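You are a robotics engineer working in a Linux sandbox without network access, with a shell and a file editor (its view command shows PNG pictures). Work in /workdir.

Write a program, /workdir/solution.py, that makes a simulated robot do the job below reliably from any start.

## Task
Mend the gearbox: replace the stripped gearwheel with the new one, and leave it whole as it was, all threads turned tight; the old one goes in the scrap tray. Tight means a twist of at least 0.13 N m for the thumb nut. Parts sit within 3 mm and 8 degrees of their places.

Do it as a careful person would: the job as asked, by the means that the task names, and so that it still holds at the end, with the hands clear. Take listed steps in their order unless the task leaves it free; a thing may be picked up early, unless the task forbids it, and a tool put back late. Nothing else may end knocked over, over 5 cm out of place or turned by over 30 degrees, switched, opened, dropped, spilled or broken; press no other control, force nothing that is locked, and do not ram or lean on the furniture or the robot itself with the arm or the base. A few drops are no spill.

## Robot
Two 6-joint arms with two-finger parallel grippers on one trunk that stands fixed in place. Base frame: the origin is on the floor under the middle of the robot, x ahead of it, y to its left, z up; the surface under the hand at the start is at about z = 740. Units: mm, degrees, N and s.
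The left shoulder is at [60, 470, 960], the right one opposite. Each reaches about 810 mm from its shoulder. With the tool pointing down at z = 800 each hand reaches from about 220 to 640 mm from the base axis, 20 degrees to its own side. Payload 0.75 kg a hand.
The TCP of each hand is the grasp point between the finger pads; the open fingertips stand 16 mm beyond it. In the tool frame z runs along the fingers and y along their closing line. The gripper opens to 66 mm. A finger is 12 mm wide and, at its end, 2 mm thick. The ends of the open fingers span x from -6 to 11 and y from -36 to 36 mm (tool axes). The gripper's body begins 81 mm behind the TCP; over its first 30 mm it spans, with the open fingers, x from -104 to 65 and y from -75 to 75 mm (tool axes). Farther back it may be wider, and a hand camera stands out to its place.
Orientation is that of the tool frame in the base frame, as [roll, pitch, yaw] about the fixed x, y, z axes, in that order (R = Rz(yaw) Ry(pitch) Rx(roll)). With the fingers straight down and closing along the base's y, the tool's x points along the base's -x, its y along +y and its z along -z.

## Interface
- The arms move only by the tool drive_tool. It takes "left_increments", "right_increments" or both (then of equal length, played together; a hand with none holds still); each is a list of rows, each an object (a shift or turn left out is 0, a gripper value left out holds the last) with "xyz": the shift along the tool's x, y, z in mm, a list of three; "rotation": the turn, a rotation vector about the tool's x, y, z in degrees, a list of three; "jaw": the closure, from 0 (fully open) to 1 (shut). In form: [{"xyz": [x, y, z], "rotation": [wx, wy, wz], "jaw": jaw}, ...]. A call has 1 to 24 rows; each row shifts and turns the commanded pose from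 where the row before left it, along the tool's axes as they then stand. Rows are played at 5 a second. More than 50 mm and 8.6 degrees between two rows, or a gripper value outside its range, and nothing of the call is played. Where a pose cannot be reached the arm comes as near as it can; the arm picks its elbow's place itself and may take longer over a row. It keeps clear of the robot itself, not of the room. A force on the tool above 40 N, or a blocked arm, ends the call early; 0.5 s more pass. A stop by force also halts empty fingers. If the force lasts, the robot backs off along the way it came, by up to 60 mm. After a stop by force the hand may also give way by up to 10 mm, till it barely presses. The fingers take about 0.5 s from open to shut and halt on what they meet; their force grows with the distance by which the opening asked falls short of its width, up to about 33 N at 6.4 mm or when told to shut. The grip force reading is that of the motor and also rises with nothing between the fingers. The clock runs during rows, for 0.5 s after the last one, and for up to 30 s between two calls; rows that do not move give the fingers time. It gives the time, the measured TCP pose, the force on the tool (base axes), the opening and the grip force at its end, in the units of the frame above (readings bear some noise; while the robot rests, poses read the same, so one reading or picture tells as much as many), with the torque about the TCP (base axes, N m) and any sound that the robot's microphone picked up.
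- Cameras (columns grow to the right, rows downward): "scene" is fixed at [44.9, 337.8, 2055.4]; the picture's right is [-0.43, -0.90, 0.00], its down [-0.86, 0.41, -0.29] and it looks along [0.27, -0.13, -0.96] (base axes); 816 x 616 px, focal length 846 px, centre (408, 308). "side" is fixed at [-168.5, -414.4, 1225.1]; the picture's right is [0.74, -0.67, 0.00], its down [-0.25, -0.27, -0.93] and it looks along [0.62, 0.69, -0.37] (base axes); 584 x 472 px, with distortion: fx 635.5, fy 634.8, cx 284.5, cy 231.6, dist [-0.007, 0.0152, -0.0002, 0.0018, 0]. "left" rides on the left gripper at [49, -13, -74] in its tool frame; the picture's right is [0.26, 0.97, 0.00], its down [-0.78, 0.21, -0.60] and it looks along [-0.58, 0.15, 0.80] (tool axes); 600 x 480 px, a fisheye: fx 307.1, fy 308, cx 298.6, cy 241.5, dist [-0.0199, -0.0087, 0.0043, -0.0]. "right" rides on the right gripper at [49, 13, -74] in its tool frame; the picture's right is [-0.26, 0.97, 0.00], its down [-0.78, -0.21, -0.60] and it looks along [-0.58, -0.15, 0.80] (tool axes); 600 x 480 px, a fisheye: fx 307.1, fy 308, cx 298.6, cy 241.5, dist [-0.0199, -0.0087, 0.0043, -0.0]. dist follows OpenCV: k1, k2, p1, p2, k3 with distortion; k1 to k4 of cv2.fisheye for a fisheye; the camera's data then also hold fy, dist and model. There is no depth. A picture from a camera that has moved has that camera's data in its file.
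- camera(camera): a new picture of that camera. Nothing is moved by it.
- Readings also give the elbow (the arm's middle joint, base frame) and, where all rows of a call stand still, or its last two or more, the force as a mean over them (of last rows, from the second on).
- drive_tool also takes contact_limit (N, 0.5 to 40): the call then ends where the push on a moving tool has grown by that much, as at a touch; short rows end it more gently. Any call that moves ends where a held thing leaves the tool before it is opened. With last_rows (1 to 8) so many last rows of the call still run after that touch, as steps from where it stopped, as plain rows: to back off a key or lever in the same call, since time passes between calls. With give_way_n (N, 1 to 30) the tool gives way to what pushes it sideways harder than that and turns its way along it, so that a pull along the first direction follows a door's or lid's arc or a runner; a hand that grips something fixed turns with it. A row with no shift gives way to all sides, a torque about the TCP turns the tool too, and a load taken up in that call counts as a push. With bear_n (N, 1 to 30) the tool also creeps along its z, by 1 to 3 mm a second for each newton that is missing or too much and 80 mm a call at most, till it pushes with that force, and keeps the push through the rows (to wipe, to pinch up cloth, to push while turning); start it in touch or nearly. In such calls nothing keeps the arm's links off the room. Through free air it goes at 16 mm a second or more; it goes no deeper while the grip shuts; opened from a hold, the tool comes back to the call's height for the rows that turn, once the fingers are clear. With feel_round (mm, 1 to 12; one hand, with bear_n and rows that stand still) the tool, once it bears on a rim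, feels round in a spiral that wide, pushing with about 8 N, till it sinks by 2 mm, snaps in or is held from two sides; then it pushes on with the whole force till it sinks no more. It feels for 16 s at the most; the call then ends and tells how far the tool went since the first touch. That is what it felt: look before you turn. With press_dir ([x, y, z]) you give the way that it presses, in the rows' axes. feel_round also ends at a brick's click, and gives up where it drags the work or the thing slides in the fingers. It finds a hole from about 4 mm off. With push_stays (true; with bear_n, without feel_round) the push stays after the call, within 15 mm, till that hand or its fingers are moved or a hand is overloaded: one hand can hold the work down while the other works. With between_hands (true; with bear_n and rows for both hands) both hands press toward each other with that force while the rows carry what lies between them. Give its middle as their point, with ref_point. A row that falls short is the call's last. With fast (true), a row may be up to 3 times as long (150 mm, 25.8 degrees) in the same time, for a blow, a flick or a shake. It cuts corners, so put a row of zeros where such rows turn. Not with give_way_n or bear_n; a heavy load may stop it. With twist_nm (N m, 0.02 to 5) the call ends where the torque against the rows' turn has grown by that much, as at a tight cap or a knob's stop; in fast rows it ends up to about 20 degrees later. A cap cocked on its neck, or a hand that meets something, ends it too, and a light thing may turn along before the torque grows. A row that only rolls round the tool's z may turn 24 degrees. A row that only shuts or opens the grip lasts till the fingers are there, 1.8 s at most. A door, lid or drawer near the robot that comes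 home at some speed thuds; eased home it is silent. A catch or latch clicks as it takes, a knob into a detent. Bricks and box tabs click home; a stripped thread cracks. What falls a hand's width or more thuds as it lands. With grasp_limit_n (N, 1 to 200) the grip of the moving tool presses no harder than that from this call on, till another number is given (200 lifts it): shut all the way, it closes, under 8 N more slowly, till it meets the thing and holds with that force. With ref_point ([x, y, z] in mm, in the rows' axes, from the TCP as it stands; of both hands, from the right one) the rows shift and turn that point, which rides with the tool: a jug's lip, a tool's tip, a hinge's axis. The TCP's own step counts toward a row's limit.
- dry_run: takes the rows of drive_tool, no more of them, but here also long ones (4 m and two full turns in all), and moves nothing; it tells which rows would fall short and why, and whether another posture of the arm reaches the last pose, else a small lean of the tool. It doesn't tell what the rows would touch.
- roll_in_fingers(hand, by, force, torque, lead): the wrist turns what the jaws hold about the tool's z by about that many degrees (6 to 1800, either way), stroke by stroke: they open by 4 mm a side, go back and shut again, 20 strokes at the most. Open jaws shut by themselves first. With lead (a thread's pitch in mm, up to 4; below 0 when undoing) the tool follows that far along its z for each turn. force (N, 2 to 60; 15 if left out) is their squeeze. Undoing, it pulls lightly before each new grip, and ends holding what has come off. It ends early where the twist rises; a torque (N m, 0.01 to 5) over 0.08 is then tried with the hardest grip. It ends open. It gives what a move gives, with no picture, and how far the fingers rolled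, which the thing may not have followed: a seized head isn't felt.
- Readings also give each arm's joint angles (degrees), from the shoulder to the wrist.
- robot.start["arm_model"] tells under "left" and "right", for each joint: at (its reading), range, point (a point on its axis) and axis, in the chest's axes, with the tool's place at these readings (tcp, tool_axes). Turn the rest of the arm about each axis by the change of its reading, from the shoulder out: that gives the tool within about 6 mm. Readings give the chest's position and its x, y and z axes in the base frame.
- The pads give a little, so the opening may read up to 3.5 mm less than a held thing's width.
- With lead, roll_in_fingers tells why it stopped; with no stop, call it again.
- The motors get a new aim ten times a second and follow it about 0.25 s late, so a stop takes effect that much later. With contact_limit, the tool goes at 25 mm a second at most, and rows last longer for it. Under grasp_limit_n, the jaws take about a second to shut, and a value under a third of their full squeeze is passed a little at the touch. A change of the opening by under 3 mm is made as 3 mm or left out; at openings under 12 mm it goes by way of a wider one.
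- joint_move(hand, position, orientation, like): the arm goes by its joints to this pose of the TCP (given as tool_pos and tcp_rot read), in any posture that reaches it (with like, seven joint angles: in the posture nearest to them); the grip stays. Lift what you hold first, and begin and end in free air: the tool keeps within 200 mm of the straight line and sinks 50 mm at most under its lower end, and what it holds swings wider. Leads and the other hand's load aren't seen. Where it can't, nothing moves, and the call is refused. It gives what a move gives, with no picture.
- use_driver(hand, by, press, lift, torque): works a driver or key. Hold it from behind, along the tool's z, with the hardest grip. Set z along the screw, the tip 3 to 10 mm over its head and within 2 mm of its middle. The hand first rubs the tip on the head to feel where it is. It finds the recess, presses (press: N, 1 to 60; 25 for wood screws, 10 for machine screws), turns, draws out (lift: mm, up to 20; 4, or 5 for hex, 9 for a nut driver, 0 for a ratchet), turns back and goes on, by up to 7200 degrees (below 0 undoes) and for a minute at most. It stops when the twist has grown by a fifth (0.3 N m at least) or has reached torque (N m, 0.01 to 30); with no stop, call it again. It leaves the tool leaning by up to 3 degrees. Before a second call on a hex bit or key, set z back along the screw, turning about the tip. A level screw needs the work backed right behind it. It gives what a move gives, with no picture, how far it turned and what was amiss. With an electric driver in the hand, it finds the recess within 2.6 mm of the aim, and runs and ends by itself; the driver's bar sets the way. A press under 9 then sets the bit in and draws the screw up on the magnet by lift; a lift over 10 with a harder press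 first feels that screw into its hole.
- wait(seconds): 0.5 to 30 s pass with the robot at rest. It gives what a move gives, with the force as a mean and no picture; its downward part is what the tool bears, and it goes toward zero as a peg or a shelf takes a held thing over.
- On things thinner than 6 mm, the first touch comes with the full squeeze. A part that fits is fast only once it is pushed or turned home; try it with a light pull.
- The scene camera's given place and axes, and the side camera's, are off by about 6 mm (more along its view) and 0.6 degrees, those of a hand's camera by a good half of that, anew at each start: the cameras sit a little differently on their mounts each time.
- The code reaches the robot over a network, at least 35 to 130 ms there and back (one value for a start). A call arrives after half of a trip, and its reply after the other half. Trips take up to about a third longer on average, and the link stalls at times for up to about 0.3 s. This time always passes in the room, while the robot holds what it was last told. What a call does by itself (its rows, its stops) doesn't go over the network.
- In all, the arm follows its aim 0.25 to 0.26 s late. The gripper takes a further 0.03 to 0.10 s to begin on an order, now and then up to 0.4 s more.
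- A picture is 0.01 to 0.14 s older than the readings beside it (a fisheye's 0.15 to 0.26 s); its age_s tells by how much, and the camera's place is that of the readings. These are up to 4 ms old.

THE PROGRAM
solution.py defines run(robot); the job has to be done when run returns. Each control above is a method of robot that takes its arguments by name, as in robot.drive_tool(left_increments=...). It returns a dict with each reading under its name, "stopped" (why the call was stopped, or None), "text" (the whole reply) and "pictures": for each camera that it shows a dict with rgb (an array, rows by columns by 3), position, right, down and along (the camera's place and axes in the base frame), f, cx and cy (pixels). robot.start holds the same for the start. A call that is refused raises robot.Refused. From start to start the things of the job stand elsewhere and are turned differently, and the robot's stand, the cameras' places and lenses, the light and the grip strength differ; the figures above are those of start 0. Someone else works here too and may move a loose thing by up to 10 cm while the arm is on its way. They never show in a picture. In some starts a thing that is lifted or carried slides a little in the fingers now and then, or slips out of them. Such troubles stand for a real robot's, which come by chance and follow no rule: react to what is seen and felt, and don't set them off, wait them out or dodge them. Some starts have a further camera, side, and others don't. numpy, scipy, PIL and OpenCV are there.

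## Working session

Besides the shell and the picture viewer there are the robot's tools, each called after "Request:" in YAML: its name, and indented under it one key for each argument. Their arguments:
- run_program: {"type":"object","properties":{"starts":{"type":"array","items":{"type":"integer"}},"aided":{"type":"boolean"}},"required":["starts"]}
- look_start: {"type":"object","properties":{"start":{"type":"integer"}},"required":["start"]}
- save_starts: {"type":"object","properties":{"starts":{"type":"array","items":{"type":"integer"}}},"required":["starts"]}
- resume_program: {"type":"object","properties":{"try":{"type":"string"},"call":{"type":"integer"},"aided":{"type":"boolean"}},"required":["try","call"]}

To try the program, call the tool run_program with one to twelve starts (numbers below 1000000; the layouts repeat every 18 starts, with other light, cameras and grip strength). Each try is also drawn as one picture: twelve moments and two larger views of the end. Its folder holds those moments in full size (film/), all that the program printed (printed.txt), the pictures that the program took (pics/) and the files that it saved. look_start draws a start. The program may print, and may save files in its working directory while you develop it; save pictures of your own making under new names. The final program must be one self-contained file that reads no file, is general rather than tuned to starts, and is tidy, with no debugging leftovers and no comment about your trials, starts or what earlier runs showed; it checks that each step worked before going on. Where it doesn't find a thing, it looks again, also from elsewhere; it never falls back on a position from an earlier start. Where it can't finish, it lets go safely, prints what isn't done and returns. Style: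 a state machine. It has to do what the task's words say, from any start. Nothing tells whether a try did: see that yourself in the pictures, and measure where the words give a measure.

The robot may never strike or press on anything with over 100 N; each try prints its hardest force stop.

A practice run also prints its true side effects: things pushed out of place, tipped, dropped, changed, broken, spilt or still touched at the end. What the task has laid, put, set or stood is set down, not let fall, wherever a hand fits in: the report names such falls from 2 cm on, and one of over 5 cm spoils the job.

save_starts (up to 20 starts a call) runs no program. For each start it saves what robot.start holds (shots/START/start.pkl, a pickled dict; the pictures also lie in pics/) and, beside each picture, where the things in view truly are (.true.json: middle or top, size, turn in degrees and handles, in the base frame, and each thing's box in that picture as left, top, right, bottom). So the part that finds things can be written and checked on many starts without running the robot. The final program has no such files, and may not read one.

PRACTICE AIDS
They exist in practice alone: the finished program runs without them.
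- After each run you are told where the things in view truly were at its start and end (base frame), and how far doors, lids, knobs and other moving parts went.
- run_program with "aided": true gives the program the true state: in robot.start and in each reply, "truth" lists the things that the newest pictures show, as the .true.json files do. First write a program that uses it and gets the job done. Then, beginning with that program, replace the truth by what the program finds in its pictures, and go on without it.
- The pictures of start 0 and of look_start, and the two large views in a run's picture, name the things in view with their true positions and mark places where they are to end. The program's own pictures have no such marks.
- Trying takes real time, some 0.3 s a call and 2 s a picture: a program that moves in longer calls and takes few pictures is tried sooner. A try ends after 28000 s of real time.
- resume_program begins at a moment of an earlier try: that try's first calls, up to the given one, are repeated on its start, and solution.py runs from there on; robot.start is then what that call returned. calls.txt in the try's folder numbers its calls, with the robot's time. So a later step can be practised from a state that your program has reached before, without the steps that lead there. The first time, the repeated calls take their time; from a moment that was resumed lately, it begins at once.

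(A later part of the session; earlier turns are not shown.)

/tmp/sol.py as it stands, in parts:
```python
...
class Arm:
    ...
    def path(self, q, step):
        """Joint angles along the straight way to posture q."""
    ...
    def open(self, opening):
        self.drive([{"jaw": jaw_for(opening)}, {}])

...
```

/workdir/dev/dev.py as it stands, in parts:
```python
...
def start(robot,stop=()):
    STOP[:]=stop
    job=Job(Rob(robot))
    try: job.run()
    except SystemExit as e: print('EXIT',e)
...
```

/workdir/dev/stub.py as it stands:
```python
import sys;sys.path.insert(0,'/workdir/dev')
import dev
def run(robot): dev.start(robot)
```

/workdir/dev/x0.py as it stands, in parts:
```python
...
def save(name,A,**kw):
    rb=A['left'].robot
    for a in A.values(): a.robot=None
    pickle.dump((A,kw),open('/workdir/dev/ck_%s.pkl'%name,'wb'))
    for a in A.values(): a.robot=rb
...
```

Request:
run_program:
  starts: [43,44,45,46,47,48,49,50,51,52,53,54]

```text
start 43: the program ran to its end; ended at 861 s after 532 calls; force stops 0; side effects: none; picture: runs/033_start43/film.png
truly, at the start (base frame, mm): gearbox bed middle [347.0, 99.0, 799.0], turned -55.0 degrees; idler gear middle [337.0, 112.0, 809.0], turned -55.0 degrees; gearwheel middle [501.0, 230.0, 757.0], turned -21.0 degrees; bearing bar middle [347.0, 99.0, 831.0], turned -55.0 degrees; thumb nut middle [311.0, 149.0, 843.0], turned -55.0 degrees; thumb nut middle [383.0, 48.0, 843.0], turned -55.0 degrees; stripped gearwheel middle [357.0, 85.0, 817.0], turned -55.0 degrees; scrap top [341.0, -84.0, 753.0], turned 92.0 degrees; scrap tray middle [341.0, -84.0, 760.0], turned 92.0 degrees; gearbox work board middle [352.0, 70.0, 744.0], turned -101.0 degrees
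truly, at the end (base frame, mm): gearbox bed middle [339.0, 110.0, 799.0], turned -61.0 degrees; idler gear middle [331.0, 124.0, 809.0], turned -61.0 degrees; gearwheel middle [348.0, 95.0, 817.0], turned 24.0 degrees; bearing bar middle [339.0, 109.0, 831.0], turned -61.0 degrees; thumb nut middle [310.0, 164.0, 843.0], turned -112.0 degrees; thumb nut middle [369.0, 55.0, 843.0], turned 95.0 degrees; stripped gearwheel middle [332.0, -75.0, 761.0], turned -66.0 degrees; scrap top [341.0, -84.0, 753.0], turned 92.0 degrees; blue club t-shirt middle [464.0, -465.0, 775.0], its own corners (two of the hem, then the upper outer ends) [[488.0, -525.0, 741.0], [441.0, -474.0, 741.0], [475.0, -359.0, 741.0], [503.0, -440.0, 741.0]], the middle of its top edge [486.0, -449.0, 817.0], 17% lying open; tape measure middle [650.0, 554.0, 773.0], turned -115.0 degrees
The gearbox is mended, and the stripped gearwheel lies in the scrap tray.

start 44: the program ran to its end; ended at 1006 s after 594 calls; force stops 0; side effects: none; picture: runs/033_start44/film.png
truly, at the start (base frame, mm): gearbox bed middle [427.0, 67.0, 799.0], turned -89.0 degrees; idler gear middle [427.0, 84.0, 809.0], turned -89.0 degrees; gearwheel middle [412.0, 219.0, 757.0], turned -49.0 degrees; bearing bar middle [427.0, 67.0, 831.0], turned -89.0 degrees; thumb nut middle [426.0, 129.0, 843.0], turned -89.0 degrees; thumb nut middle [429.0, 5.0, 843.0], turned -89.0 degrees; stripped gearwheel middle [428.0, 50.0, 817.0], turned -89.0 degrees; scrap top [472.0, -92.0, 753.0], turned 166.0 degrees; scrap tray middle [472.0, -92.0, 760.0], turned 166.0 degrees; gearbox work board middle [430.0, 41.0, 744.0], turned -92.0 degrees; blue club t-shirt middle [514.0, -415.0, 775.0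], its own corners (two of the hem, then the upper outer ends) [[539.0, -474.0, 741.0], [491.0, -424.0, 741.0], [525.0, -309.0, 741.0], [553.0, -390.0, 741.0]], the middle of its top edge [536.0, -399.0, 817.0], 17% lying open
truly, at the end (base frame, mm): gearbox bed middle [424.0, 70.0, 799.0], turned -89.0 degrees; idler gear middle [423.0, 87.0, 809.0], turned -89.0 degrees; gearwheel middle [424.0, 53.0, 817.0], turned 151.0 degrees; bearing bar middle [424.0, 71.0, 831.0], turned -89.0 degrees; thumb nut middle [422.0, 132.0, 843.0], turned 61.0 degrees; thumb nut middle [425.0, 8.0, 843.0], turned 127.0 degrees; stripped gearwheel middle [471.0, -93.0, 761.0], turned -96.0 degrees; scrap top [468.0, -92.0, 753.0], turned 165.0 degrees; blue club t-shirt middle [514.0, -415.0, 775.0], its own corners (two of the hem, then the upper outer ends) [[539.0, -474.0, 741.0], [491.0, -424.0, 741.0], [525.0, -309.0, 741.0], [553.0, -390.0, 741.0]], the middle of its top edge [536.0, -399.0, 817.0], 17% lying open
The gearbox is mended, and the stripped gearwheel lies in the scrap tray.

start 45: the program ran to its end; ended at 938 s after 546 calls; force stops 0; side effects: none; picture: runs/033_start45/film.png
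truly, at the start (base frame, mm): gearbox bed middle [402.0, 69.0, 799.0], turned -81.0 degrees; idler gear middle [400.0, 86.0, 809.0], turned -81.0 degrees; gearwheel middle [550.0, 230.0, 757.0], turned 35.0 degrees; bearing bar middle [402.0, 69.0, 831.0], turned -81.0 degrees; thumb nut middle [393.0, 130.0, 843.0], turned -81.0 degrees; thumb nut middle [411.0, 8.0, 843.0], turned -81.0 degrees; stripped gearwheel middle [405.0, 52.0, 817.0], turned -81.0 degrees; scrap top [457.0, -85.0, 753.0], turned -96.0 degrees; scrap tray middle [457.0, -85.0, 760.0], turned -96.0 degrees; gearbox work board middle [434.0, 87.0, 744.0], turned -96.0 degrees; gearbox leaflet middle [724.0, 117.0, 873.0], turned -82.0 degrees; blue club t-shirt middle [514.0, -415.0, 775.0], its own corners (two of the hem, then the upper outer ends) [[539.0, -474.0, 741.0], [491.0, -424.0, 741.0], [525.0, -309.0, 741.0], [553.0, -390.0, 741.0]], the middle of its top edge [536.0, -399.0, 817.0], 17% lying open
truly, at the end (base frame, mm): gearbox bed middle [395.0, 71.0, 799.0], turned -81.0 degrees; idler gear middle [393.0, 88.0, 809.0], turned -81.0 degrees; gearwheel middle [398.0, 54.0, 817.0], turned 56.0 degrees; bearing bar middle [395.0, 71.0, 831.0], turned -81.0 degrees; thumb nut middle [386.0, 132.0, 843.0], turned -169.0 degrees; thumb nut middle [405.0, 10.0, 843.0], turned -167.0 degrees; stripped gearwheel middle [455.0, -81.0, 761.0], turned -114.0 degrees; scrap top [455.0, -81.0, 753.0], turned -96.0 degrees; blue club t-shirt middle [514.0, -415.0, 775.0], its own corners (two of the hem, then the upper outer ends) [[539.0, -474.0, 741.0], [491.0, -424.0, 741.0], [525.0, -309.0, 741.0], [553.0, -390.0, 741.0]], the middle of its top edge [536.0, -399.0, 817.0],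 17% lying open
The gearbox is mended, and the stripped gearwheel lies in the scrap tray.

start 46: the program ran to its end; ended at 956 s after 577 calls; force stops 0; side effects: none; picture: runs/033_start46/film.png
truly, at the start (base frame, mm): gearbox bed middle [412.0, 81.0, 799.0], turned -68.0 degrees; idler gear middle [406.0, 96.0, 809.0], turned -68.0 degrees; gearwheel middle [543.0, 60.0, 757.0], turned -173.0 degrees; bearing bar middle [412.0, 81.0, 831.0], turned -68.0 degrees; thumb nut middle [389.0, 138.0, 843.0], turned -68.0 degrees; thumb nut middle [435.0, 23.0, 843.0], turned -68.0 degrees; stripped gearwheel middle [419.0, 65.0, 817.0], turned -68.0 degrees; scrap top [448.0, -94.0, 753.0], turned 33.0 degrees; scrap tray middle [448.0, -94.0, 760.0], turned 33.0 degrees; gearbox work board middle [431.0, 48.0, 744.0], turned -95.0 degrees
truly, at the end (base frame, mm): gearbox bed middle [408.0, 83.0, 799.0], turned -69.0 degrees; idler gear middle [402.0, 99.0, 809.0], turned -69.0 degrees; gearwheel middle [414.0, 67.0, 817.0], turned -163.0 degrees; bearing bar middle [408.0, 83.0, 831.0], turned -69.0 degrees; thumb nut middle [386.0, 141.0, 843.0], turned -156.0 degrees; thumb nut middle [431.0, 25.0, 843.0], turned 177.0 degrees; stripped gearwheel middle [451.0, -98.0, 761.0], turned -138.0 degrees; scrap top [449.0, -94.0, 753.0], turned 33.0 degrees; blue club t-shirt middle [514.0, -415.0, 775.0], its own corners (two of the hem, then the upper outer ends) [[539.0, -474.0, 741.0], [491.0, -424.0, 741.0], [525.0, -309.0, 741.0], [553.0, -390.0, 741.0]], the middle of its top edge [536.0, -399.0, 817.0], 17% lying open
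The gearbox is mended, and the stripped gearwheel lies in the scrap tray.

start 47: the program ran to its end; ended at 1028 s after 603 calls; force stops 0; side effects: none; picture: runs/033_start47/film.png
truly, at the start (base frame, mm): gearbox bed middle [406.0, 74.0, 799.0], turned -104.0 degrees; idler gear middle [411.0, 91.0, 809.0], turned -104.0 degrees; gearwheel middle [510.0, 122.0, 757.0], turned -79.0 degrees; bearing bar middle [406.0, 74.0, 831.0], turned -104.0 degrees; thumb nut middle [422.0, 134.0, 843.0], turned -104.0 degrees; thumb nut middle [391.0, 14.0, 843.0], turned -104.0 degrees; stripped gearwheel middle [402.0, 58.0, 817.0], turned -104.0 degrees; scrap top [459.0, -110.0, 753.0], turned -93.0 degrees; scrap tray middle [459.0, -110.0, 760.0], turned -93.0 degrees; gearbox work board middle [428.0, 59.0, 744.0], turned -93.0 degrees; blue club t-shirt middle [514.0, -415.0, 775.0], its own corners (two of the hem, then the upper outer ends) [[539.0, -474.0, 741.0], [491.0, -424.0, 741.0], [525.0, -309.0, 741.0], [553.0, -390.0, 741.0]], the middle of its top edge [536.0, -399.0, 817.0], 17% lying open; gearbox leaflet middle [763.0, 60.0, 873.0], turned -95.0 degrees
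truly, at the end (base frame, mm): gearbox bed middle [401.0, 75.0, 799.0], turned -104.0 degrees; idler gear middle [405.0, 92.0, 809.0], turned -104.0 degrees; gearwheel middle [397.0, 59.0, 817.0], turned -76.0 degrees; bearing bar middle [402.0, 75.0, 831.0], turned -104.0 degrees; thumb nut middle [416.0, 135.0, 843.0], turned 149.0 degrees; thumb nut middle [387.0, 15.0, 843.0], turned 126.0 degrees; stripped gearwheel middle [459.0, -110.0, 761.0], turned -123.0 degrees; scrap top [460.0, -111.0, 753.0], turned -93.0 degrees; blue club t-shirt middle [514.0, -415.0, 775.0], its own corners (two of the hem, then the upper outer ends) [[539.0, -474.0, 741.0], [491.0, -424.0, 741.0], [525.0, -309.0, 741.0], [553.0, -390.0, 741.0]], the middle of its top edge [536.0, -399.0, 817.0], 17% lying open
While fitting the bearing bar: the bearing bar sticks above its seat.
The gearbox is mended, and the stripped gearwheel lies in the scrap tray.

start 48: the program ran to its end; ended at 1087 s after 695 calls; force stops 0; side effects: none; picture: runs/033_start48/film.png
truly, at the start (base frame, mm): gearbox bed middle [384.0, 77.0, 799.0], turned -83.0 degrees; idler gear middle [382.0, 94.0, 809.0], turned -83.0 degrees; gearwheel middle [411.0, 267.0, 757.0], turned 91.0 degrees; bearing bar middle [384.0, 77.0, 831.0], turned -83.0 degrees; thumb nut middle [377.0, 139.0, 843.0], turned -83.0 degrees; thumb nut middle [392.0, 16.0, 843.0], turned -83.0 degrees; stripped gearwheel middle [386.0, 60.0, 817.0], turned -83.0 degrees; scrap top [398.0, -131.0, 753.0], turned -100.0 degrees; gearbox leaflet middle [671.0, 192.0, 873.0], turned -90.0 degrees; scrap tray middle [398.0, -131.0, 760.0], turned -100.0 degrees; gearbox work board middle [389.0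, 42.0, 744.0], turned -100.0 degrees; tape measure middle [650.0, 604.0, 773.0], turned -115.0 degrees; enamel mug middle [750.0, 514.0, 780.0], turned -40.0 degrees
truly, at the end (base frame, mm): gearbox bed middle [382.0, 79.0, 799.0], turned -83.0 degrees; idler gear middle [380.0, 96.0, 809.0], turned -83.0 degrees; gearwheel middle [384.0, 62.0, 817.0], turned 40.0 degrees; bearing bar middle [382.0, 79.0, 831.0], turned -83.0 degrees; thumb nut middle [374.0, 140.0, 843.0], turned -143.0 degrees; thumb nut middle [390.0, 17.0, 843.0], turned -172.0 degrees; stripped gearwheel middle [398.0, -130.0, 761.0], turned -115.0 degrees; scrap top [399.0, -131.0, 753.0], turned -100.0 degrees; blue club t-shirt middle [464.0, -415.0, 775.0], its own corners (two of the hem, then the upper outer ends) [[489.0, -475.0, 741.0], [441.0, -424.0, 741.0], [475.0, -309.0, 741.0], [503.0, -390.0, 741.0]], the middle of its top edge [486.0, -399.0, 817.0], 17% lying open; scrap tray middle [399.0, -131.0, 760.0], turned -100.0 degrees; tape measure middle [650.0, 604.0, 773.0], turned -115.0 degrees
The gearbox is mended, and the stripped gearwheel lies in the scrap tray.

start 49: the program ran to its end; ended at 957 s after 571 calls; force stops 0; side effects: none; picture: runs/033_start49/film.png
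truly, at the start (base frame, mm): gearbox bed middle [386.0, -8.0, 799.0], turned -121.0 degrees; idler gear middle [395.0, 7.0, 809.0], turned -121.0 degrees; gearwheel middle [422.0, 205.0, 757.0], turned 141.0 degrees; bearing bar middle [386.0, -8.0, 831.0], turned -121.0 degrees; thumb nut middle [418.0, 46.0, 843.0], turned -121.0 degrees; thumb nut middle [354.0, -61.0, 843.0], turned -121.0 degrees; stripped gearwheel middle [377.0, -22.0, 817.0], turned -121.0 degrees; scrap top [395.0, -168.0, 753.0], turned 6.0 degrees; scrap tray middle [395.0, -168.0, 760.0], turned 6.0 degrees; gearbox work board middle [421.0, -19.0, 744.0], turned -91.0 degrees; gearbox leaflet middle [684.0, 8.0, 873.0], turned -83.0 degrees; blue club t-shirt middle [464.0, -465.0, 775.0], its own corners (two of the hem, then the upper outer ends) [[488.0, -525.0, 741.0], [441.0, -474.0, 741.0], [475.0, -359.0, 741.0], [503.0, -440.0, 741.0]], the middle of its top edge [486.0, -449.0, 817.0], 17% lying open
truly, at the end (base frame, mm): gearbox bed middle [385.0, 0.0, 799.0], turned -121.0 degrees; idler gear middle [394.0, 14.0, 809.0], turned -121.0 degrees; gearwheel middle [376.0, -15.0, 817.0], turned 43.0 degrees; bearing bar middle [385.0, 0.0, 831.0], turned -121.0 degrees; thumb nut middle [417.0, 53.0, 843.0], turned 57.0 degrees; thumb nut middle [353.0, -54.0, 843.0], turned 113.0 degrees; stripped gearwheel middle [394.0, -164.0, 761.0], turned -150.0 degrees; scrap top [394.0, -168.0, 753.0], turned 6.0 degrees; blue club t-shirt middle [464.0, -465.0, 775.0], its own corners (two of the hem, then the upper outer ends) [[488.0, -525.0, 741.0], [441.0, -474.0, 741.0], [475.0, -359.0, 741.0], [503.0, -440.0, 741.0]], the middle of its top edge [486.0, -449.0, 817.0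], 17% lying open; scrap tray middle [394.0, -168.0, 760.0], turned 6.0 degrees
The gearbox is mended, and the stripped gearwheel lies in the scrap tray.

start 50: the program ran to its end; ended at 928 s after 560 calls; force stops 0; side effects: none; picture: runs/033_start50/film.png
truly, at the start (base frame, mm): gearbox bed middle [368.0, 118.0, 799.0], turned -82.0 degrees; idler gear middle [366.0, 135.0, 809.0], turned -82.0 degrees; gearwheel middle [478.0, 288.0, 757.0], turned 34.0 degrees; bearing bar middle [368.0, 118.0, 831.0], turned -82.0 degrees; thumb nut middle [360.0, 180.0, 843.0], turned -82.0 degrees; thumb nut middle [376.0, 57.0, 843.0], turned -82.0 degrees; stripped gearwheel middle [370.0, 102.0, 817.0], turned -82.0 degrees; scrap top [500.0, -20.0, 753.0], turned -113.0 degrees; gearbox work board middle [416.0, 57.0, 744.0], turned -88.0 degrees; scrap tray middle [500.0, -20.0, 760.0], turned -113.0 degrees
truly, at the end (base frame, mm): gearbox bed middle [357.0, 119.0, 799.0], turned -80.0 degrees; idler gear middle [354.0, 135.0, 809.0], turned -80.0 degrees; gearwheel middle [360.0, 102.0, 817.0], turned 141.0 degrees; bearing bar middle [356.0, 119.0, 831.0], turned -80.0 degrees; thumb nut middle [346.0, 180.0, 843.0], turned 162.0 degrees; thumb nut middle [367.0, 58.0, 843.0], turned -149.0 degrees; stripped gearwheel middle [489.0, -30.0, 761.0], turned -167.0 degrees; scrap top [499.0, -26.0, 753.0], turned -112.0 degrees; blue club t-shirt middle [564.0, -465.0, 775.0], its own corners (two of the hem, then the upper outer ends) [[589.0, -524.0, 741.0], [541.0, -474.0, 741.0], [575.0, -359.0, 741.0], [603.0, -440.0, 741.0]], the middle of its top edge [586.0, -449.0, 817.0], 17% lying open
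The gearbox is mended, and the stripped gearwheel lies in the scrap tray.

start 51: the program ran to its end; ended at 1103 s after 681 calls; force stops 0; side effects: none; picture: runs/033_start51/film.png
truly, at the start (base frame, mm): gearbox bed middle [348.0, 40.0, 799.0], turned -87.0 degrees; idler gear middle [347.0, 57.0, 809.0], turned -87.0 degrees; gearwheel middle [456.0, 52.0, 757.0], turned -11.0 degrees; bearing bar middle [348.0, 40.0, 831.0], turned -87.0 degrees; thumb nut middle [345.0, 102.0, 843.0], turned -87.0 degrees; thumb nut middle [351.0, -22.0, 843.0], turned -87.0 degrees; stripped gearwheel middle [349.0, 23.0, 817.0], turned -87.0 degrees; scrap top [373.0, -165.0, 753.0], turned -99.0 degrees; scrap tray middle [373.0, -165.0, 760.0], turned -99.0 degrees; gearbox work board middle [360.0, 7.0, 744.0], turned -99.0 degrees; gearbox leaflet middle [666.0, 25.0, 873.0], turned -99.0 degrees; blue club t-shirt middle [464.0, -465.0, 775.0], its own corners (two of the hem, then the upper outer ends) [[488.0, -525.0, 741.0], [441.0, -474.0, 741.0], [475.0, -359.0, 741.0], [503.0, -440.0, 741.0]], the middle of its top edge [486.0, -449.0, 817.0], 17% lying open
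truly, at the end (base frame, mm): gearbox bed middle [347.0, 43.0, 799.0], turned -87.0 degrees; idler gear middle [346.0, 60.0, 809.0], turned -87.0 degrees; gearwheel middle [348.0, 26.0, 817.0], turned 10.0 degrees; bearing bar middle [347.0, 43.0, 831.0], turned -87.0 degrees; thumb nut middle [344.0, 104.0, 843.0], turned 87.0 degrees; thumb nut middle [351.0, -19.0, 843.0], turned -110.0 degrees; stripped gearwheel middle [376.0, -167.0, 761.0], turned -103.0 degrees; scrap top [374.0, -166.0, 753.0], turned -99.0 degrees; blue club t-shirt middle [464.0, -465.0, 775.0], its own corners (two of the hem, then the upper outer ends) [[488.0, -525.0, 741.0], [441.0, -474.0, 741.0], [475.0, -359.0, 741.0], [503.0, -440.0, 741.0]], the middle of its top edge [486.0, -449.0, 817.0], 17% lying open; scrap tray middle [374.0, -166.0, 760.0], turned -99.0 degrees; tape measure middle [650.0, 554.0, 773.0], turned -115.0 degrees
The gearbox is mended, and the stripped gearwheel lies in the scrap tray.

start 52: the program ran to its end; ended at 884 s after 535 calls; force stops 1, the hardest at 40 N; side effects: none; picture: runs/033_start52/film.png
truly, at the start (base frame, mm): gearbox bed middle [355.0, 87.0, 799.0], turned -70.0 degrees; idler gear middle [349.0, 103.0, 809.0], turned -70.0 degrees; gearwheel middle [410.0, 245.0, 757.0], turned 40.0 degrees; bearing bar middle [355.0, 87.0, 831.0], turned -70.0 degrees; thumb nut middle [334.0, 146.0, 843.0], turned -70.0 degrees; thumb nut middle [376.0, 29.0, 843.0], turned -70.0 degrees; stripped gearwheel middle [361.0, 71.0, 817.0], turned -70.0 degrees; scrap top [349.0, -108.0, 753.0], turned -14.0 degrees; scrap tray middle [349.0, -108.0, 760.0], turned -14.0 degrees; gearbox work board middle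 [325.0, 53.0, 744.0], turned -87.0 degrees; gearbox leaflet middle [662.0, 47.0, 873.0], turned -85.0 degrees; blue club t-shirt middle [464.0, -415.0, 775.0], its own corners (two of the hem, then the upper outer ends) [[488.0, -475.0, 741.0], [441.0, -424.0, 741.0], [475.0, -309.0, 741.0], [503.0, -390.0, 741.0]], the middle of its top edge [486.0, -399.0, 817.0], 17% lying open
truly, at the end (base frame, mm): gearbox bed middle [339.0, 87.0, 799.0], turned -77.0 degrees; idler gear middle [336.0, 103.0, 809.0], turned -78.0 degrees; gearwheel middle [343.0, 70.0, 817.0], turned 152.0 degrees; bearing bar middle [339.0, 87.0, 831.0], turned 102.0 degrees; thumb nut middle [326.0, 148.0, 843.0], turned -79.0 degrees; thumb nut middle [353.0, 27.0, 843.0], turned -150.0 degrees; stripped gearwheel middle [337.0, -93.0, 761.0], turned -54.0 degrees; scrap top [349.0, -107.0, 753.0], turned -14.0 degrees; blue club t-shirt middle [464.0, -415.0, 775.0], its own corners (two of the hem, then the upper outer ends) [[488.0, -475.0, 741.0], [441.0, -424.0, 741.0], [475.0, -309.0, 741.0], [503.0, -390.0, 741.0]], the middle of its top edge [486.0, -399.0, 817.0], 17% lying open; scrap tray middle [349.0, -107.0, 760.0], turned -14.0 degrees; tape measure middle [650.0, 604.0, 773.0], turned -115.0 degrees
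While taking the bearing bar off: the left arm was stopped: stopped in row 1 (left hand): the force on the tool passed its limit at 40 N (the readings are from after the stop); the commanded pose is now the measured one.
The gearbox is mended, and the stripped gearwheel lies in the scrap tray.

start 53: the program ran to its end; ended at 891 s after 530 calls; force stops 0; side effects: none; picture: runs/033_start53/film.png
truly, at the start (base frame, mm): gearbox bed middle [326.0, 200.0, 799.0], turned -86.0 degrees; idler gear middle [325.0, 217.0, 809.0], turned -86.0 degrees; gearwheel middle [436.0, 254.0, 757.0], turned -82.0 degrees; bearing bar middle [326.0, 200.0, 831.0], turned -86.0 degrees; thumb nut middle [322.0, 262.0, 843.0], turned -86.0 degrees; thumb nut middle [330.0, 138.0, 843.0], turned -86.0 degrees; stripped gearwheel middle [327.0, 183.0, 817.0], turned -86.0 degrees; scrap top [457.0, -46.0, 753.0], turned -12.0 degrees; gearbox work board middle [395.0, 67.0, 744.0], turned -88.0 degrees; scrap tray middle [457.0, -46.0, 760.0], turned -12.0 degrees
truly, at the end (base frame, mm): gearbox bed middle [320.0, 202.0, 799.0], turned -88.0 degrees; idler gear middle [319.0, 218.0, 809.0], turned -88.0 degrees; gearwheel middle [320.0, 185.0, 817.0], turned -85.0 degrees; bearing bar middle [320.0, 202.0, 831.0], turned -88.0 degrees; thumb nut middle [318.0, 264.0, 843.0], turned -6.0 degrees; thumb nut middle [321.0, 140.0, 843.0], turned 175.0 degrees; stripped gearwheel middle [447.0, -34.0, 761.0], turned -77.0 degrees; scrap top [454.0, -47.0, 753.0], turned -12.0 degrees; blue club t-shirt middle [464.0, -465.0, 775.0], its own corners (two of the hem, then the upper outer ends) [[488.0, -525.0, 741.0], [441.0, -474.0, 741.0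], [475.0, -359.0, 741.0], [503.0, -440.0, 741.0]], the middle of its top edge [486.0, -449.0, 817.0], 17% lying open; tape measure middle [650.0, 554.0, 773.0], turned -115.0 degrees
The gearbox is mended, and the stripped gearwheel lies in the scrap tray.

start 54: the program ran to its end; ended at 866 s after 522 calls; force stops 0; side effects: none; picture: runs/033_start54/film.png
truly, at the start (base frame, mm): gearbox bed middle [357.0, 122.0, 799.0], turned -65.0 degrees; idler gear middle [350.0, 137.0, 809.0], turned -65.0 degrees; gearwheel middle [414.0, 327.0, 757.0], turned 135.0 degrees; bearing bar middle [357.0, 122.0, 831.0], turned -65.0 degrees; thumb nut middle [330.0, 178.0, 843.0], turned -65.0 degrees; thumb nut middle [383.0, 66.0, 843.0], turned -65.0 degrees; stripped gearwheel middle [364.0, 106.0, 817.0], turned -65.0 degrees; scrap top [445.0, -42.0, 753.0], turned 149.0 degrees; scrap tray middle [445.0, -42.0, 760.0], turned 149.0 degrees; gearbox work board middle [388.0, 107.0, 744.0], turned -81.0 degrees; gearbox leaflet middle [704.0, 207.0, 873.0], turned -97.0 degrees
truly, at the end (base frame, mm): gearbox bed middle [354.0, 127.0, 799.0], turned -68.0 degrees; idler gear middle [348.0, 143.0, 809.0], turned -68.0 degrees; gearwheel middle [361.0, 111.0, 817.0], turned 165.0 degrees; bearing bar middle [354.0, 127.0, 831.0], turned -68.0 degrees; thumb nut middle [330.0, 184.0, 843.0], turned -51.0 degrees; thumb nut middle [378.0, 69.0, 843.0], turned -33.0 degrees; stripped gearwheel middle [436.0, -30.0, 761.0], turned -69.0 degrees; scrap top [445.0, -42.0, 753.0], turned 149.0 degrees; blue club t-shirt middle [514.0, -415.0, 775.0], its own corners (two of the hem, then the upper outer ends) [[538.0, -475.0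, 741.0], [491.0, -424.0, 741.0], [525.0, -309.0, 741.0], [553.0, -390.0, 741.0]], the middle of its top edge [536.0, -399.0, 817.0], 17% lying open; gearbox work board middle [389.0, 107.0, 744.0], turned -81.0 degrees
While screwing the thumb nuts tight: the left thumb nut is not where it was.
The gearbox is mended, and the stripped gearwheel lies in the scrap tray.
```

View /workdir/runs/033_start52/film.png

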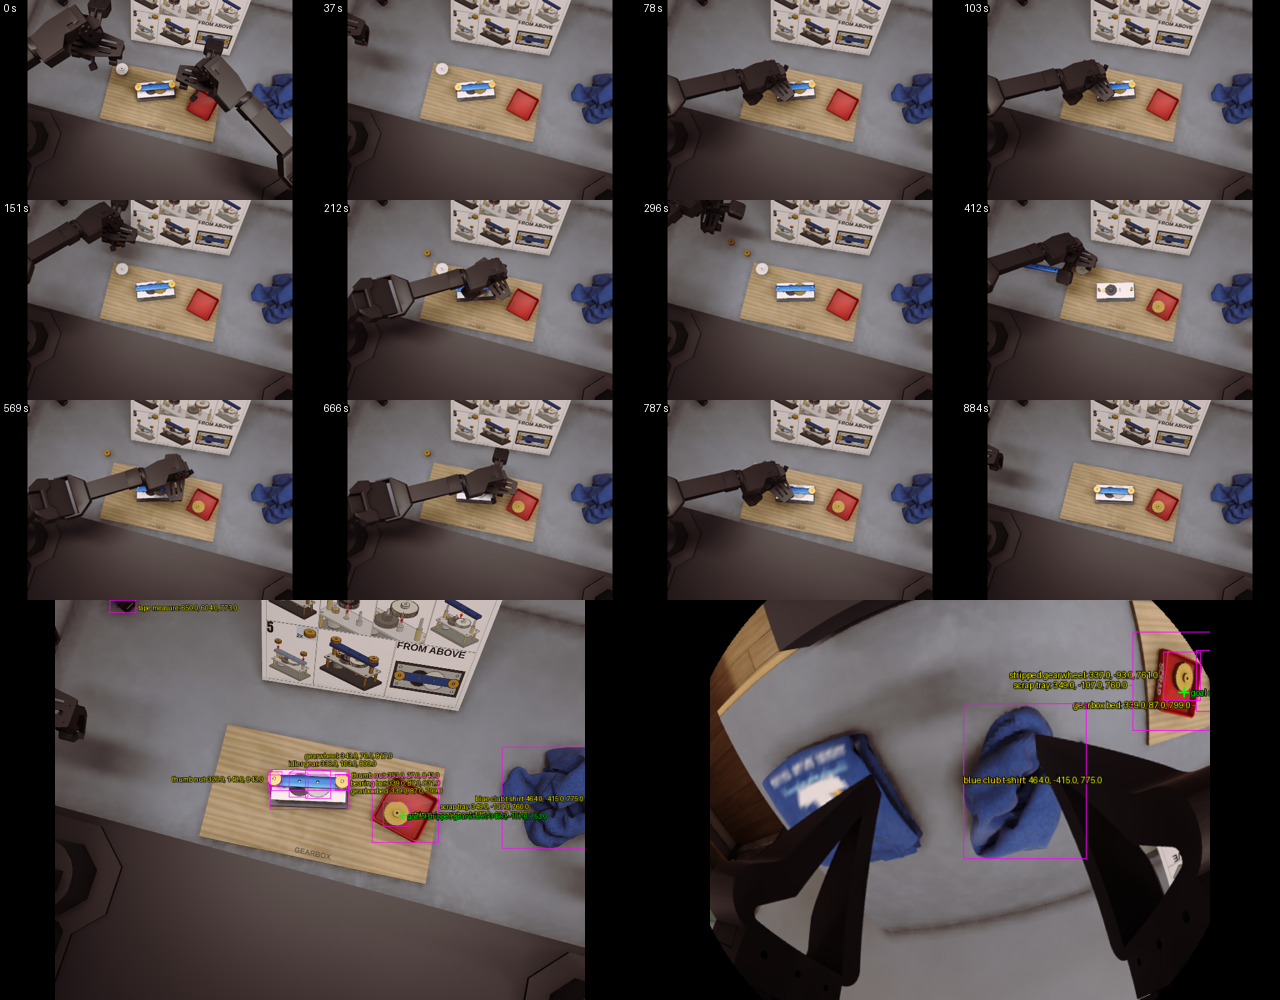

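```bash
cd /workdir; cp solution.py dev/good_033.py; ls runs/033_start52 runs/033_start52/film; ls runs/033_start52/pics | wc -l; grep -n -i "stop" runs/033_start52/calls.txt | head; head -5 runs/033_start52/calls.txt; df -h /workdir | tail -1
```

```text
runs/033_start52:
calls.txt
film
film.png
pics
printed.txt
solution.py

runs/033_start52/film:
00_0s.png
01_37s.png
02_78s.png
03_103s.png
04_151s.png
05_212s.png
06_296s.png
07_412s.png
08_569s.png
09_666s.png
10_787s.png
11_884s.png
238
1 0.8 s joint_move
2 4.0 s drive_tool
3 5.2 s drive_tool
4 6.2 s drive_tool
5 6.2 s camera
/dev/vda        252G  6.4G   75G   8% /
```

```bash
cd /workdir; ls runs/033_start52/pics | head -30; awk 'NR>=150 && NR<=230' runs/033_start52/calls.txt | tr '\n' ';'; python - <<'E'
from PIL import Image
im=Image.open('/workdir/start0/pics/000_side.png');print(im.size)
im2=Image.open('/workdir/start0/pics/000_scene.png')
W=Image.new('RGB',(1400,620));W.paste(im,(0,0));W.paste(im2,(584,0));W.save('/tmp/a.png')
E
```

```text
000_left.json
000_left.png
000_right.json
000_right.png
000_scene.json
000_scene.png
000_side.json
000_side.png
006_left.json
006_left.png
009_left.json
009_left.png
015_right.json
015_right.png
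018_right.json
018_right.png
019_scene.json
019_scene.png
022_left.json
022_left.png
024_left.json
024_left.png
027_left.json
027_left.png
029_left.json
029_left.png
032_left.json
032_left.png
034_left.json
034_left.png
150 272.8 s camera;151 274.7 s drive_tool;152 279.3 s drive_tool;153 279.4 s camera;154 283.7 s drive_tool;155 285.9 s drive_tool;156 285.9 s camera;157 288.1 s drive_tool;158 290.7 s drive_tool;159 291.9 s drive_tool;160 294.0 s drive_tool;161 296.1 s drive_tool;162 300.1 s drive_tool;163 300.1 s camera;164 302.9 s drive_tool;165 302.9 s camera;166 305.0 s drive_tool;167 305.1 s camera;168 307.3 s drive_tool;169 308.9 s drive_tool;170 310.0 s drive_tool;171 313.2 s drive_tool;172 313.3 s camera;173 315.1 s drive_tool;174 318.7 s drive_tool;175 318.7 s camera;176 323.0 s drive_tool;177 325.2 s drive_tool;178 325.3 s camera;179 327.4 s drive_tool;180 329.0 s drive_tool;181 331.6 s drive_tool;182 332.4 s drive_tool;183 333.2 s joint_move;184 335.8 s drive_tool;185 336.5 s drive_tool;186 337.5 s drive_tool;187 339.7 s drive_tool;188 343.7 s drive_tool;189 343.8 s camera;190 346.2 s drive_tool;191 346.2 s camera;192 350.7 s drive_tool;193 352.9 s drive_tool;194 352.9 s camera;195 355.2 s drive_tool;196 357.5 s drive_tool;197 358.5 s drive_tool;198 360.5 s drive_tool;199 362.7 s drive_tool;200 368.1 s drive_tool;201 369.1 s drive_tool;202 369.1 s camera;203 371.8 s drive_tool;204 371.9 s camera;205 374.1 s drive_tool;206 374.1 s camera;207 376.4 s drive_tool;208 377.6 s drive_tool;209 380.7 s drive_tool;210 380.8 s camera;211 382.7 s drive_tool;212 384.1 s drive_tool;213 386.4 s drive_tool;214 386.5 s camera;215 389.2 s drive_tool;216 389.3 s camera;217 391.5 s drive_tool;218 393.9 s drive_tool;219 395.0 s drive_tool;220 397.0 s drive_tool;221 399.4 s drive_tool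;222 399.4 s camera;223 403.3 s drive_tool;224 403.4 s camera;225 409.4 s drive_tool;226 410.4 s drive_tool;227 412.4 s drive_tool;228 412.4 s camera;229 414.5 s drive_tool;230 414.6 s camera;(584, 472)
```

View /tmp/a.png

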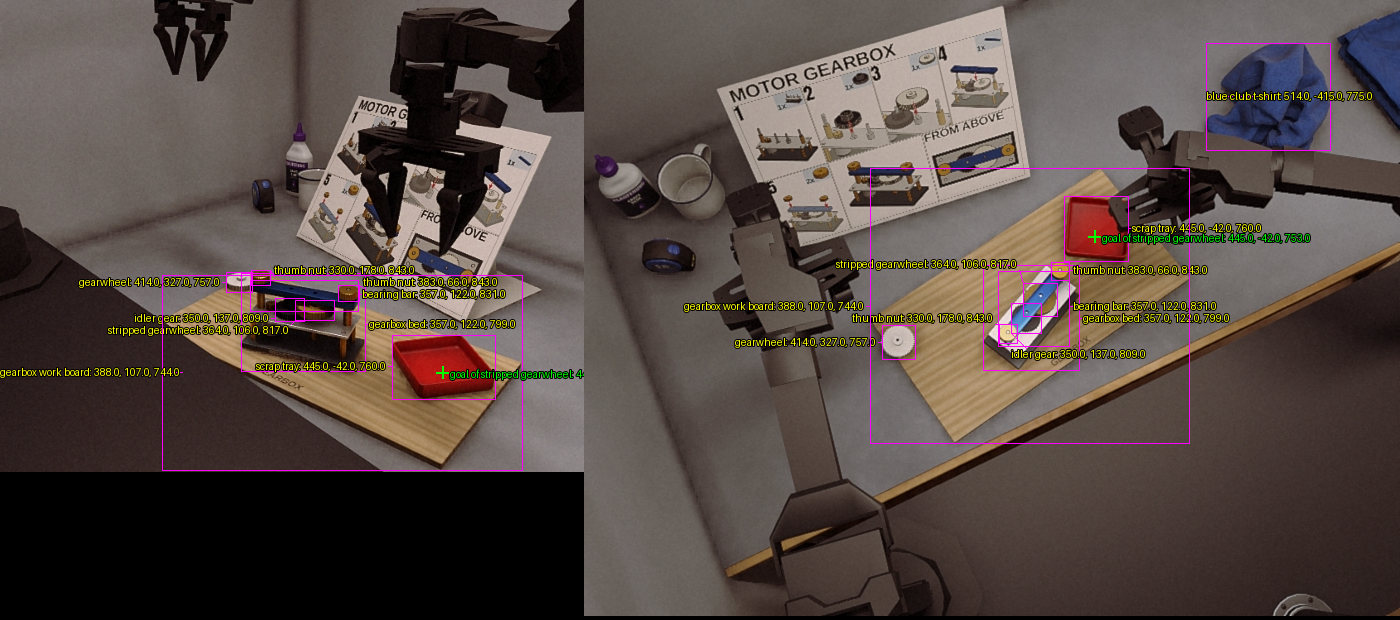

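```bash
cd /workdir; cp dev/stub.py solution.py; cat runs/033_start52/pics/178_left.json | head -40
```

```text
cat: runs/033_start52/pics/178_left.json: No such file or directory
```

Request:
run_program:
  starts: [52,47]
  aided: true

```text
start 52: the program ran to its end; ended at 919 s after 578 calls; force stops 0; side effects: none; picture: runs/034_start52/film.png
truly, at the start (base frame, mm): gearbox bed middle [355.0, 87.0, 799.0], turned -70.0 degrees; idler gear middle [349.0, 103.0, 809.0], turned -70.0 degrees; gearwheel middle [410.0, 245.0, 757.0], turned 40.0 degrees; bearing bar middle [355.0, 87.0, 831.0], turned -70.0 degrees; thumb nut middle [334.0, 146.0, 843.0], turned -70.0 degrees; thumb nut middle [376.0, 29.0, 843.0], turned -70.0 degrees; stripped gearwheel middle [361.0, 71.0, 817.0], turned -70.0 degrees; scrap top [349.0, -108.0, 753.0], turned -14.0 degrees; scrap tray middle [349.0, -108.0, 760.0], turned -14.0 degrees; gearbox work board middle [325.0, 53.0, 744.0], turned -87.0 degrees; gearbox leaflet middle [662.0, 47.0, 873.0], turned -85.0 degrees; blue club t-shirt middle [464.0, -415.0, 775.0], its own corners (two of the hem, then the upper outer ends) [[488.0, -475.0, 741.0], [441.0, -424.0, 741.0], [475.0, -309.0, 741.0], [503.0, -390.0, 741.0]], the middle of its top edge [486.0, -399.0, 817.0], 17% lying open
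truly, at the end (base frame, mm): gearbox bed middle [348.0, 97.0, 799.0], turned -77.0 degrees; idler gear middle [344.0, 113.0, 809.0], turned -77.0 degrees; gearwheel middle [352.0, 80.0, 817.0], turned 150.0 degrees; bearing bar middle [348.0, 96.0, 831.0], turned -76.0 degrees; thumb nut middle [334.0, 157.0, 843.0], turned -123.0 degrees; thumb nut middle [363.0, 36.0, 843.0], turned 158.0 degrees; stripped gearwheel middle [339.0, -95.0, 761.0], turned -50.0 degrees; scrap top [349.0, -108.0, 753.0], turned -14.0 degrees; blue club t-shirt middle [464.0, -415.0, 775.0], its own corners (two of the hem, then the upper outer ends) [[488.0, -475.0, 741.0], [441.0, -424.0, 741.0], [475.0, -309.0, 741.0], [503.0, -390.0, 741.0]], the middle of its top edge [486.0, -399.0, 817.0], 17% lying open; scrap tray middle [349.0, -108.0, 760.0], turned -14.0 degrees; tape measure middle [650.0, 604.0, 773.0], turned -115.0 degrees
The gearbox is mended, and the stripped gearwheel lies in the scrap tray.

start 47: the program ran to its end; ended at 946 s after 544 calls; force stops 0; side effects: none; picture: runs/034_start47/film.png
truly, at the start (base frame, mm): gearbox bed middle [406.0, 74.0, 799.0], turned -104.0 degrees; idler gear middle [411.0, 91.0, 809.0], turned -104.0 degrees; gearwheel middle [510.0, 122.0, 757.0], turned -79.0 degrees; bearing bar middle [406.0, 74.0, 831.0], turned -104.0 degrees; thumb nut middle [422.0, 134.0, 843.0], turned -104.0 degrees; thumb nut middle [391.0, 14.0, 843.0], turned -104.0 degrees; stripped gearwheel middle [402.0, 58.0, 817.0], turned -104.0 degrees; scrap top [459.0, -110.0, 753.0], turned -93.0 degrees; scrap tray middle [459.0, -110.0, 760.0], turned -93.0 degrees; gearbox work board middle [428.0, 59.0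, 744.0], turned -93.0 degrees; blue club t-shirt middle [514.0, -415.0, 775.0], its own corners (two of the hem, then the upper outer ends) [[539.0, -474.0, 741.0], [491.0, -424.0, 741.0], [525.0, -309.0, 741.0], [553.0, -390.0, 741.0]], the middle of its top edge [536.0, -399.0, 817.0], 17% lying open; gearbox leaflet middle [763.0, 60.0, 873.0], turned -95.0 degrees
truly, at the end (base frame, mm): gearbox bed middle [402.0, 77.0, 799.0], turned -104.0 degrees; idler gear middle [406.0, 94.0, 809.0], turned -105.0 degrees; gearwheel middle [398.0, 61.0, 817.0], turned -78.0 degrees; bearing bar middle [402.0, 77.0, 831.0], turned -104.0 degrees; thumb nut middle [417.0, 138.0, 843.0], turned -154.0 degrees; thumb nut middle [387.0, 17.0, 843.0], turned 109.0 degrees; stripped gearwheel middle [461.0, -112.0, 761.0], turned -122.0 degrees; scrap top [460.0, -111.0, 753.0], turned -93.0 degrees; blue club t-shirt middle [514.0, -415.0, 775.0], its own corners (two of the hem, then the upper outer ends) [[539.0, -474.0, 741.0], [491.0, -424.0, 741.0], [525.0, -309.0, 741.0], [553.0, -390.0, 741.0]], the middle of its top edge [536.0, -399.0, 817.0], 17% lying open
The gearbox is mended, and the stripped gearwheel lies in the scrap tray.
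```

```bash
cd /workdir; cat > solution.py <<'E'
def run(robot):
    print(robot.start['text'][:1500])
    for t in robot.start.get('truth',[]): print(t['name'],t['centre'],t['yaw'],t['tilt'])
    for i in range(2):
        r=robot.wait(seconds=0.5); print(r['left_tool_pos'],r['left_tcp_rot'],r['left_force'],r['left_moment'],r['left_joint angles'])
    r=robot.camera(camera='left')
    r=robot.camera(camera='side')
    r=robot.camera(camera='scene')
    for t in r.get('truth',[]): print(t['name'],t['centre'],t['yaw'],t['tilt'])
E
grep -n "set down\|parking" runs/034_start52/log.txt
```

```text
19:parking bearing bar [372. 408. 740.] 32.45
61:parking left thumb nut [492. 412. 740.] 34.07
62:parking left thumb nut [464. 320. 740.] 34.94
63:parking left thumb nut [464. 320. 740.] 37.40
64:parking left thumb nut [464. 320. 740.] 37.40
66:   set down left thumb nut -80.37 0 [ 0.8   0.54  0.64  0.07 -0.07  0.14]
101:parking right thumb nut [492. 396. 740.] 34.60
102:parking right thumb nut [492. 396. 740.] 34.60
103:parking right thumb nut [492. 396. 740.] 34.60
105:   set down right thumb nut -84.72 0 [ 1.69  0.69  1.06  0.18 -0.01 -0.42]
117:parking bearing bar [372. 404. 740.] 32.58
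118:parking bearing bar [372. 400. 740.] 33.40
119:parking bearing bar [372. 400. 740.] 33.40
121:   set down bearing bar -87.65 0 [ 2.9  -1.5   1.01  0.25  1.3  -0.15]
135:   set down stripped gearwheel -49.14 18 [-1.13  1.79  1.3   0.94  0.05  0.15]
```

Request:
resume_program:
  try: "033_start52"
  call: 181
  aided: true

```text
start 52: the program crashed; ended at 332 s after 0 calls; force stops 0; side effects: gb bridge is still touched; picture: runs/035_start52/film.png
truly, at the start (base frame, mm): gearbox bed middle [355.0, 87.0, 799.0], turned -70.0 degrees; idler gear middle [349.0, 103.0, 809.0], turned -70.0 degrees; gearwheel middle [410.0, 245.0, 757.0], turned 40.0 degrees; bearing bar middle [355.0, 87.0, 831.0], turned -70.0 degrees; thumb nut middle [334.0, 146.0, 843.0], turned -70.0 degrees; thumb nut middle [376.0, 29.0, 843.0], turned -70.0 degrees; stripped gearwheel middle [361.0, 71.0, 817.0], turned -70.0 degrees; scrap top [349.0, -108.0, 753.0], turned -14.0 degrees; scrap tray middle [349.0, -108.0, 760.0], turned -14.0 degrees; gearbox work board middle [325.0, 53.0, 744.0], turned -87.0 degrees; gearbox leaflet middle [662.0, 47.0, 873.0], turned -85.0 degrees; blue club t-shirt middle [464.0, -415.0, 775.0], its own corners (two of the hem, then the upper outer ends) [[488.0, -475.0, 741.0], [441.0, -424.0, 741.0], [475.0, -309.0, 741.0], [503.0, -390.0, 741.0]], the middle of its top edge [486.0, -399.0, 817.0], 17% lying open
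truly, at the end (base frame, mm): gearbox bed middle [350.0, 86.0, 799.0], turned -74.0 degrees; idler gear middle [345.0, 102.0, 809.0], turned -74.0 degrees; gearwheel middle [410.0, 245.0, 757.0], turned 40.0 degrees; bearing bar middle [375.0, 413.0, 745.0], turned -85.0 degrees; thumb nut middle [462.0, 326.0, 747.0], turned -137.0 degrees; thumb nut middle [492.0, 406.0, 747.0], turned -128.0 degrees; stripped gearwheel middle [355.0, 70.0, 817.0], turned -74.0 degrees; scrap top [349.0, -108.0, 753.0], turned -14.0 degrees; blue club t-shirt middle [464.0, -415.0, 775.0], its own corners (two of the hem, then the upper outer ends) [[488.0, -475.0, 741.0], [441.0, -424.0, 741.0], [475.0, -309.0, 741.0], [503.0, -390.0, 741.0]], the middle of its top edge [486.0, -399.0, 817.0], 17% lying open; tape measure middle [650.0, 604.0, 773.0], turned -115.0 degrees; gearbox work board middle [325.0, 53.0, 744.0], turned -87.0 degrees; enamel mug middle [750.0, 514.0, 780.0], turned -40.0 degrees; scrap tray middle [349.0, -108.0, 760.0], turned -14.0 degrees; glue bottle middle [770.0, 614.0, 827.0], turned -80.0 degrees
clock: 331.6
left_tool_pos: [375.0, 411.0, 757.2]
left_tcp_rot: [179.9, 0.4, 91.9]
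left_force: [-2.9, -0.4, 14.7]
left_moment: [0.05, -0.15, -0.01]
left_gripper_width: 21.3
left_grip_force: 23.0
left_joint angles: [10.4, 22.1, 0.0, 127.5, 0.7, 30.2, -78.3]
left_elbow: [225.0, 440.0, 1215.8]
right_tool_pos: [290.7, -468.6, 990.1]
right_tcp_rot: [179.9, 0.4, -179.9]
right_force: [-0.5, 0.4, 0.1]
right_moment: [-0.01, 0.01, -0.01]
right_gripper_width: 65.9
right_grip_force: 0.1
right_joint angles: [0.3, -23.0, 0.0, 126.4, 0.1, 76.3, 0.1]
right_elbow: [-2.1, -470.1, 1259.0]
left joints allow a turn about the tool's z of: [90.0, -250.0]
chest position: [-0.2, -0.2, 960.0]
chest axes: [[1.0, 0.0, 0.0003], [0.0, 1.0, 0.0002], [-0.0003, -0.0002, 1.0]]
gearbox bed [350.0, 86.0, 799.0] -74.0 0
idler gear [345.0, 102.0, 809.0] -74.0 0
gearwheel [410.0, 245.0, 757.0] 40.0 0
bearing bar [375.0, 413.0, 745.0] -85.0 0
thumb nut [462.0, 326.0, 747.0] -137.0 0
thumb nut [492.0, 406.0, 747.0] -128.0 0
stripped gearwheel [355.0, 70.0, 817.0] -74.0 0
Traceback (most recent call last):
  File "solution.py", line 3, in run
    for t in robot.start.get('truth',[]): print(t['name'],t['centre'],t['yaw'],t['tilt'])
                                                          ~^^^^^^^^^^
KeyError: 'centre'
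```

```bash
cd /workdir; cp dev/stub.py solution.py; grep -n "== " runs/034_start47/log.txt; ls runs/033_start47/pics/*left.png | awk -F/ '{print $NF}' | cut -c1-3 | tr '\n' ' '; cat > dev/mont.py <<'E'
import sys,glob,os
from PIL import Image,ImageDraw
d=glob.glob('/workdir/runs/%s*'%sys.argv[1])[0];a,b=int(sys.argv[2]),int(sys.argv[3]);w=int(sys.argv[4]) if len(sys.argv)>4 else 300
fs=[f for f in sorted(glob.glob(d+'/pics/*.png')) if a<=int(os.path.basename(f)[:3])<=b]
n=1500//w;h=w*4//5;W=Image.new('RGB',(n*w,h*((len(fs)+n-1)//n)))
for i,f in enumerate(fs):
    im=Image.open(f).resize((w,h));ImageDraw.Draw(im).text((3,3),os.path.basename(f)[:-4],fill=(255,255,0));W.paste(im,(i%n*w,i//n*h))
W.save('/tmp/a.png');print(len(fs))
E
python dev/mont.py 033_start47 300 400
```

```text
1:== GET_READY call 0 clock 0
4:== SURVEY call 16 clock 18.60
20:== DRAW_NEAR call 27 clock 36.50
33:== REMOVE_NUTS call 43 clock 66.00
123:== REMOVE_BAR call 179 clock 340.40
139:== SCRAP_GEAR call 201 clock 380.50
163:== FIT_GEAR call 232 clock 431.70
189:== FIT_BAR call 269 clock 492.50
219:== FIT_NUTS call 297 clock 537.90
343:== INSPECT call 520 clock 903.30
352:== PUT_BACK call 526 clock 911.90
000 006 009 022 024 027 029 032 034 037 039 052 054 059 062 071 079 088 095 103 111 118 121 124 126 128 137 142 144 154 162 174 183 192 199 207 214 217 221 229 232 234 239 242 246 288 291 293 297 302 304 309 312 324 327 332 334 337 341 343 345 349 353 355 361 363 367 370 372 374 379 382 385 388 390 392 396 400 403 409 412 418 420 423 425 430 432 439 446 454 461 471 481 504 518 520 522 528 532 534 543 545 548 550 554 557 563 570 578 587 594 600 624 636 638 640 642 644 646 657 29
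```

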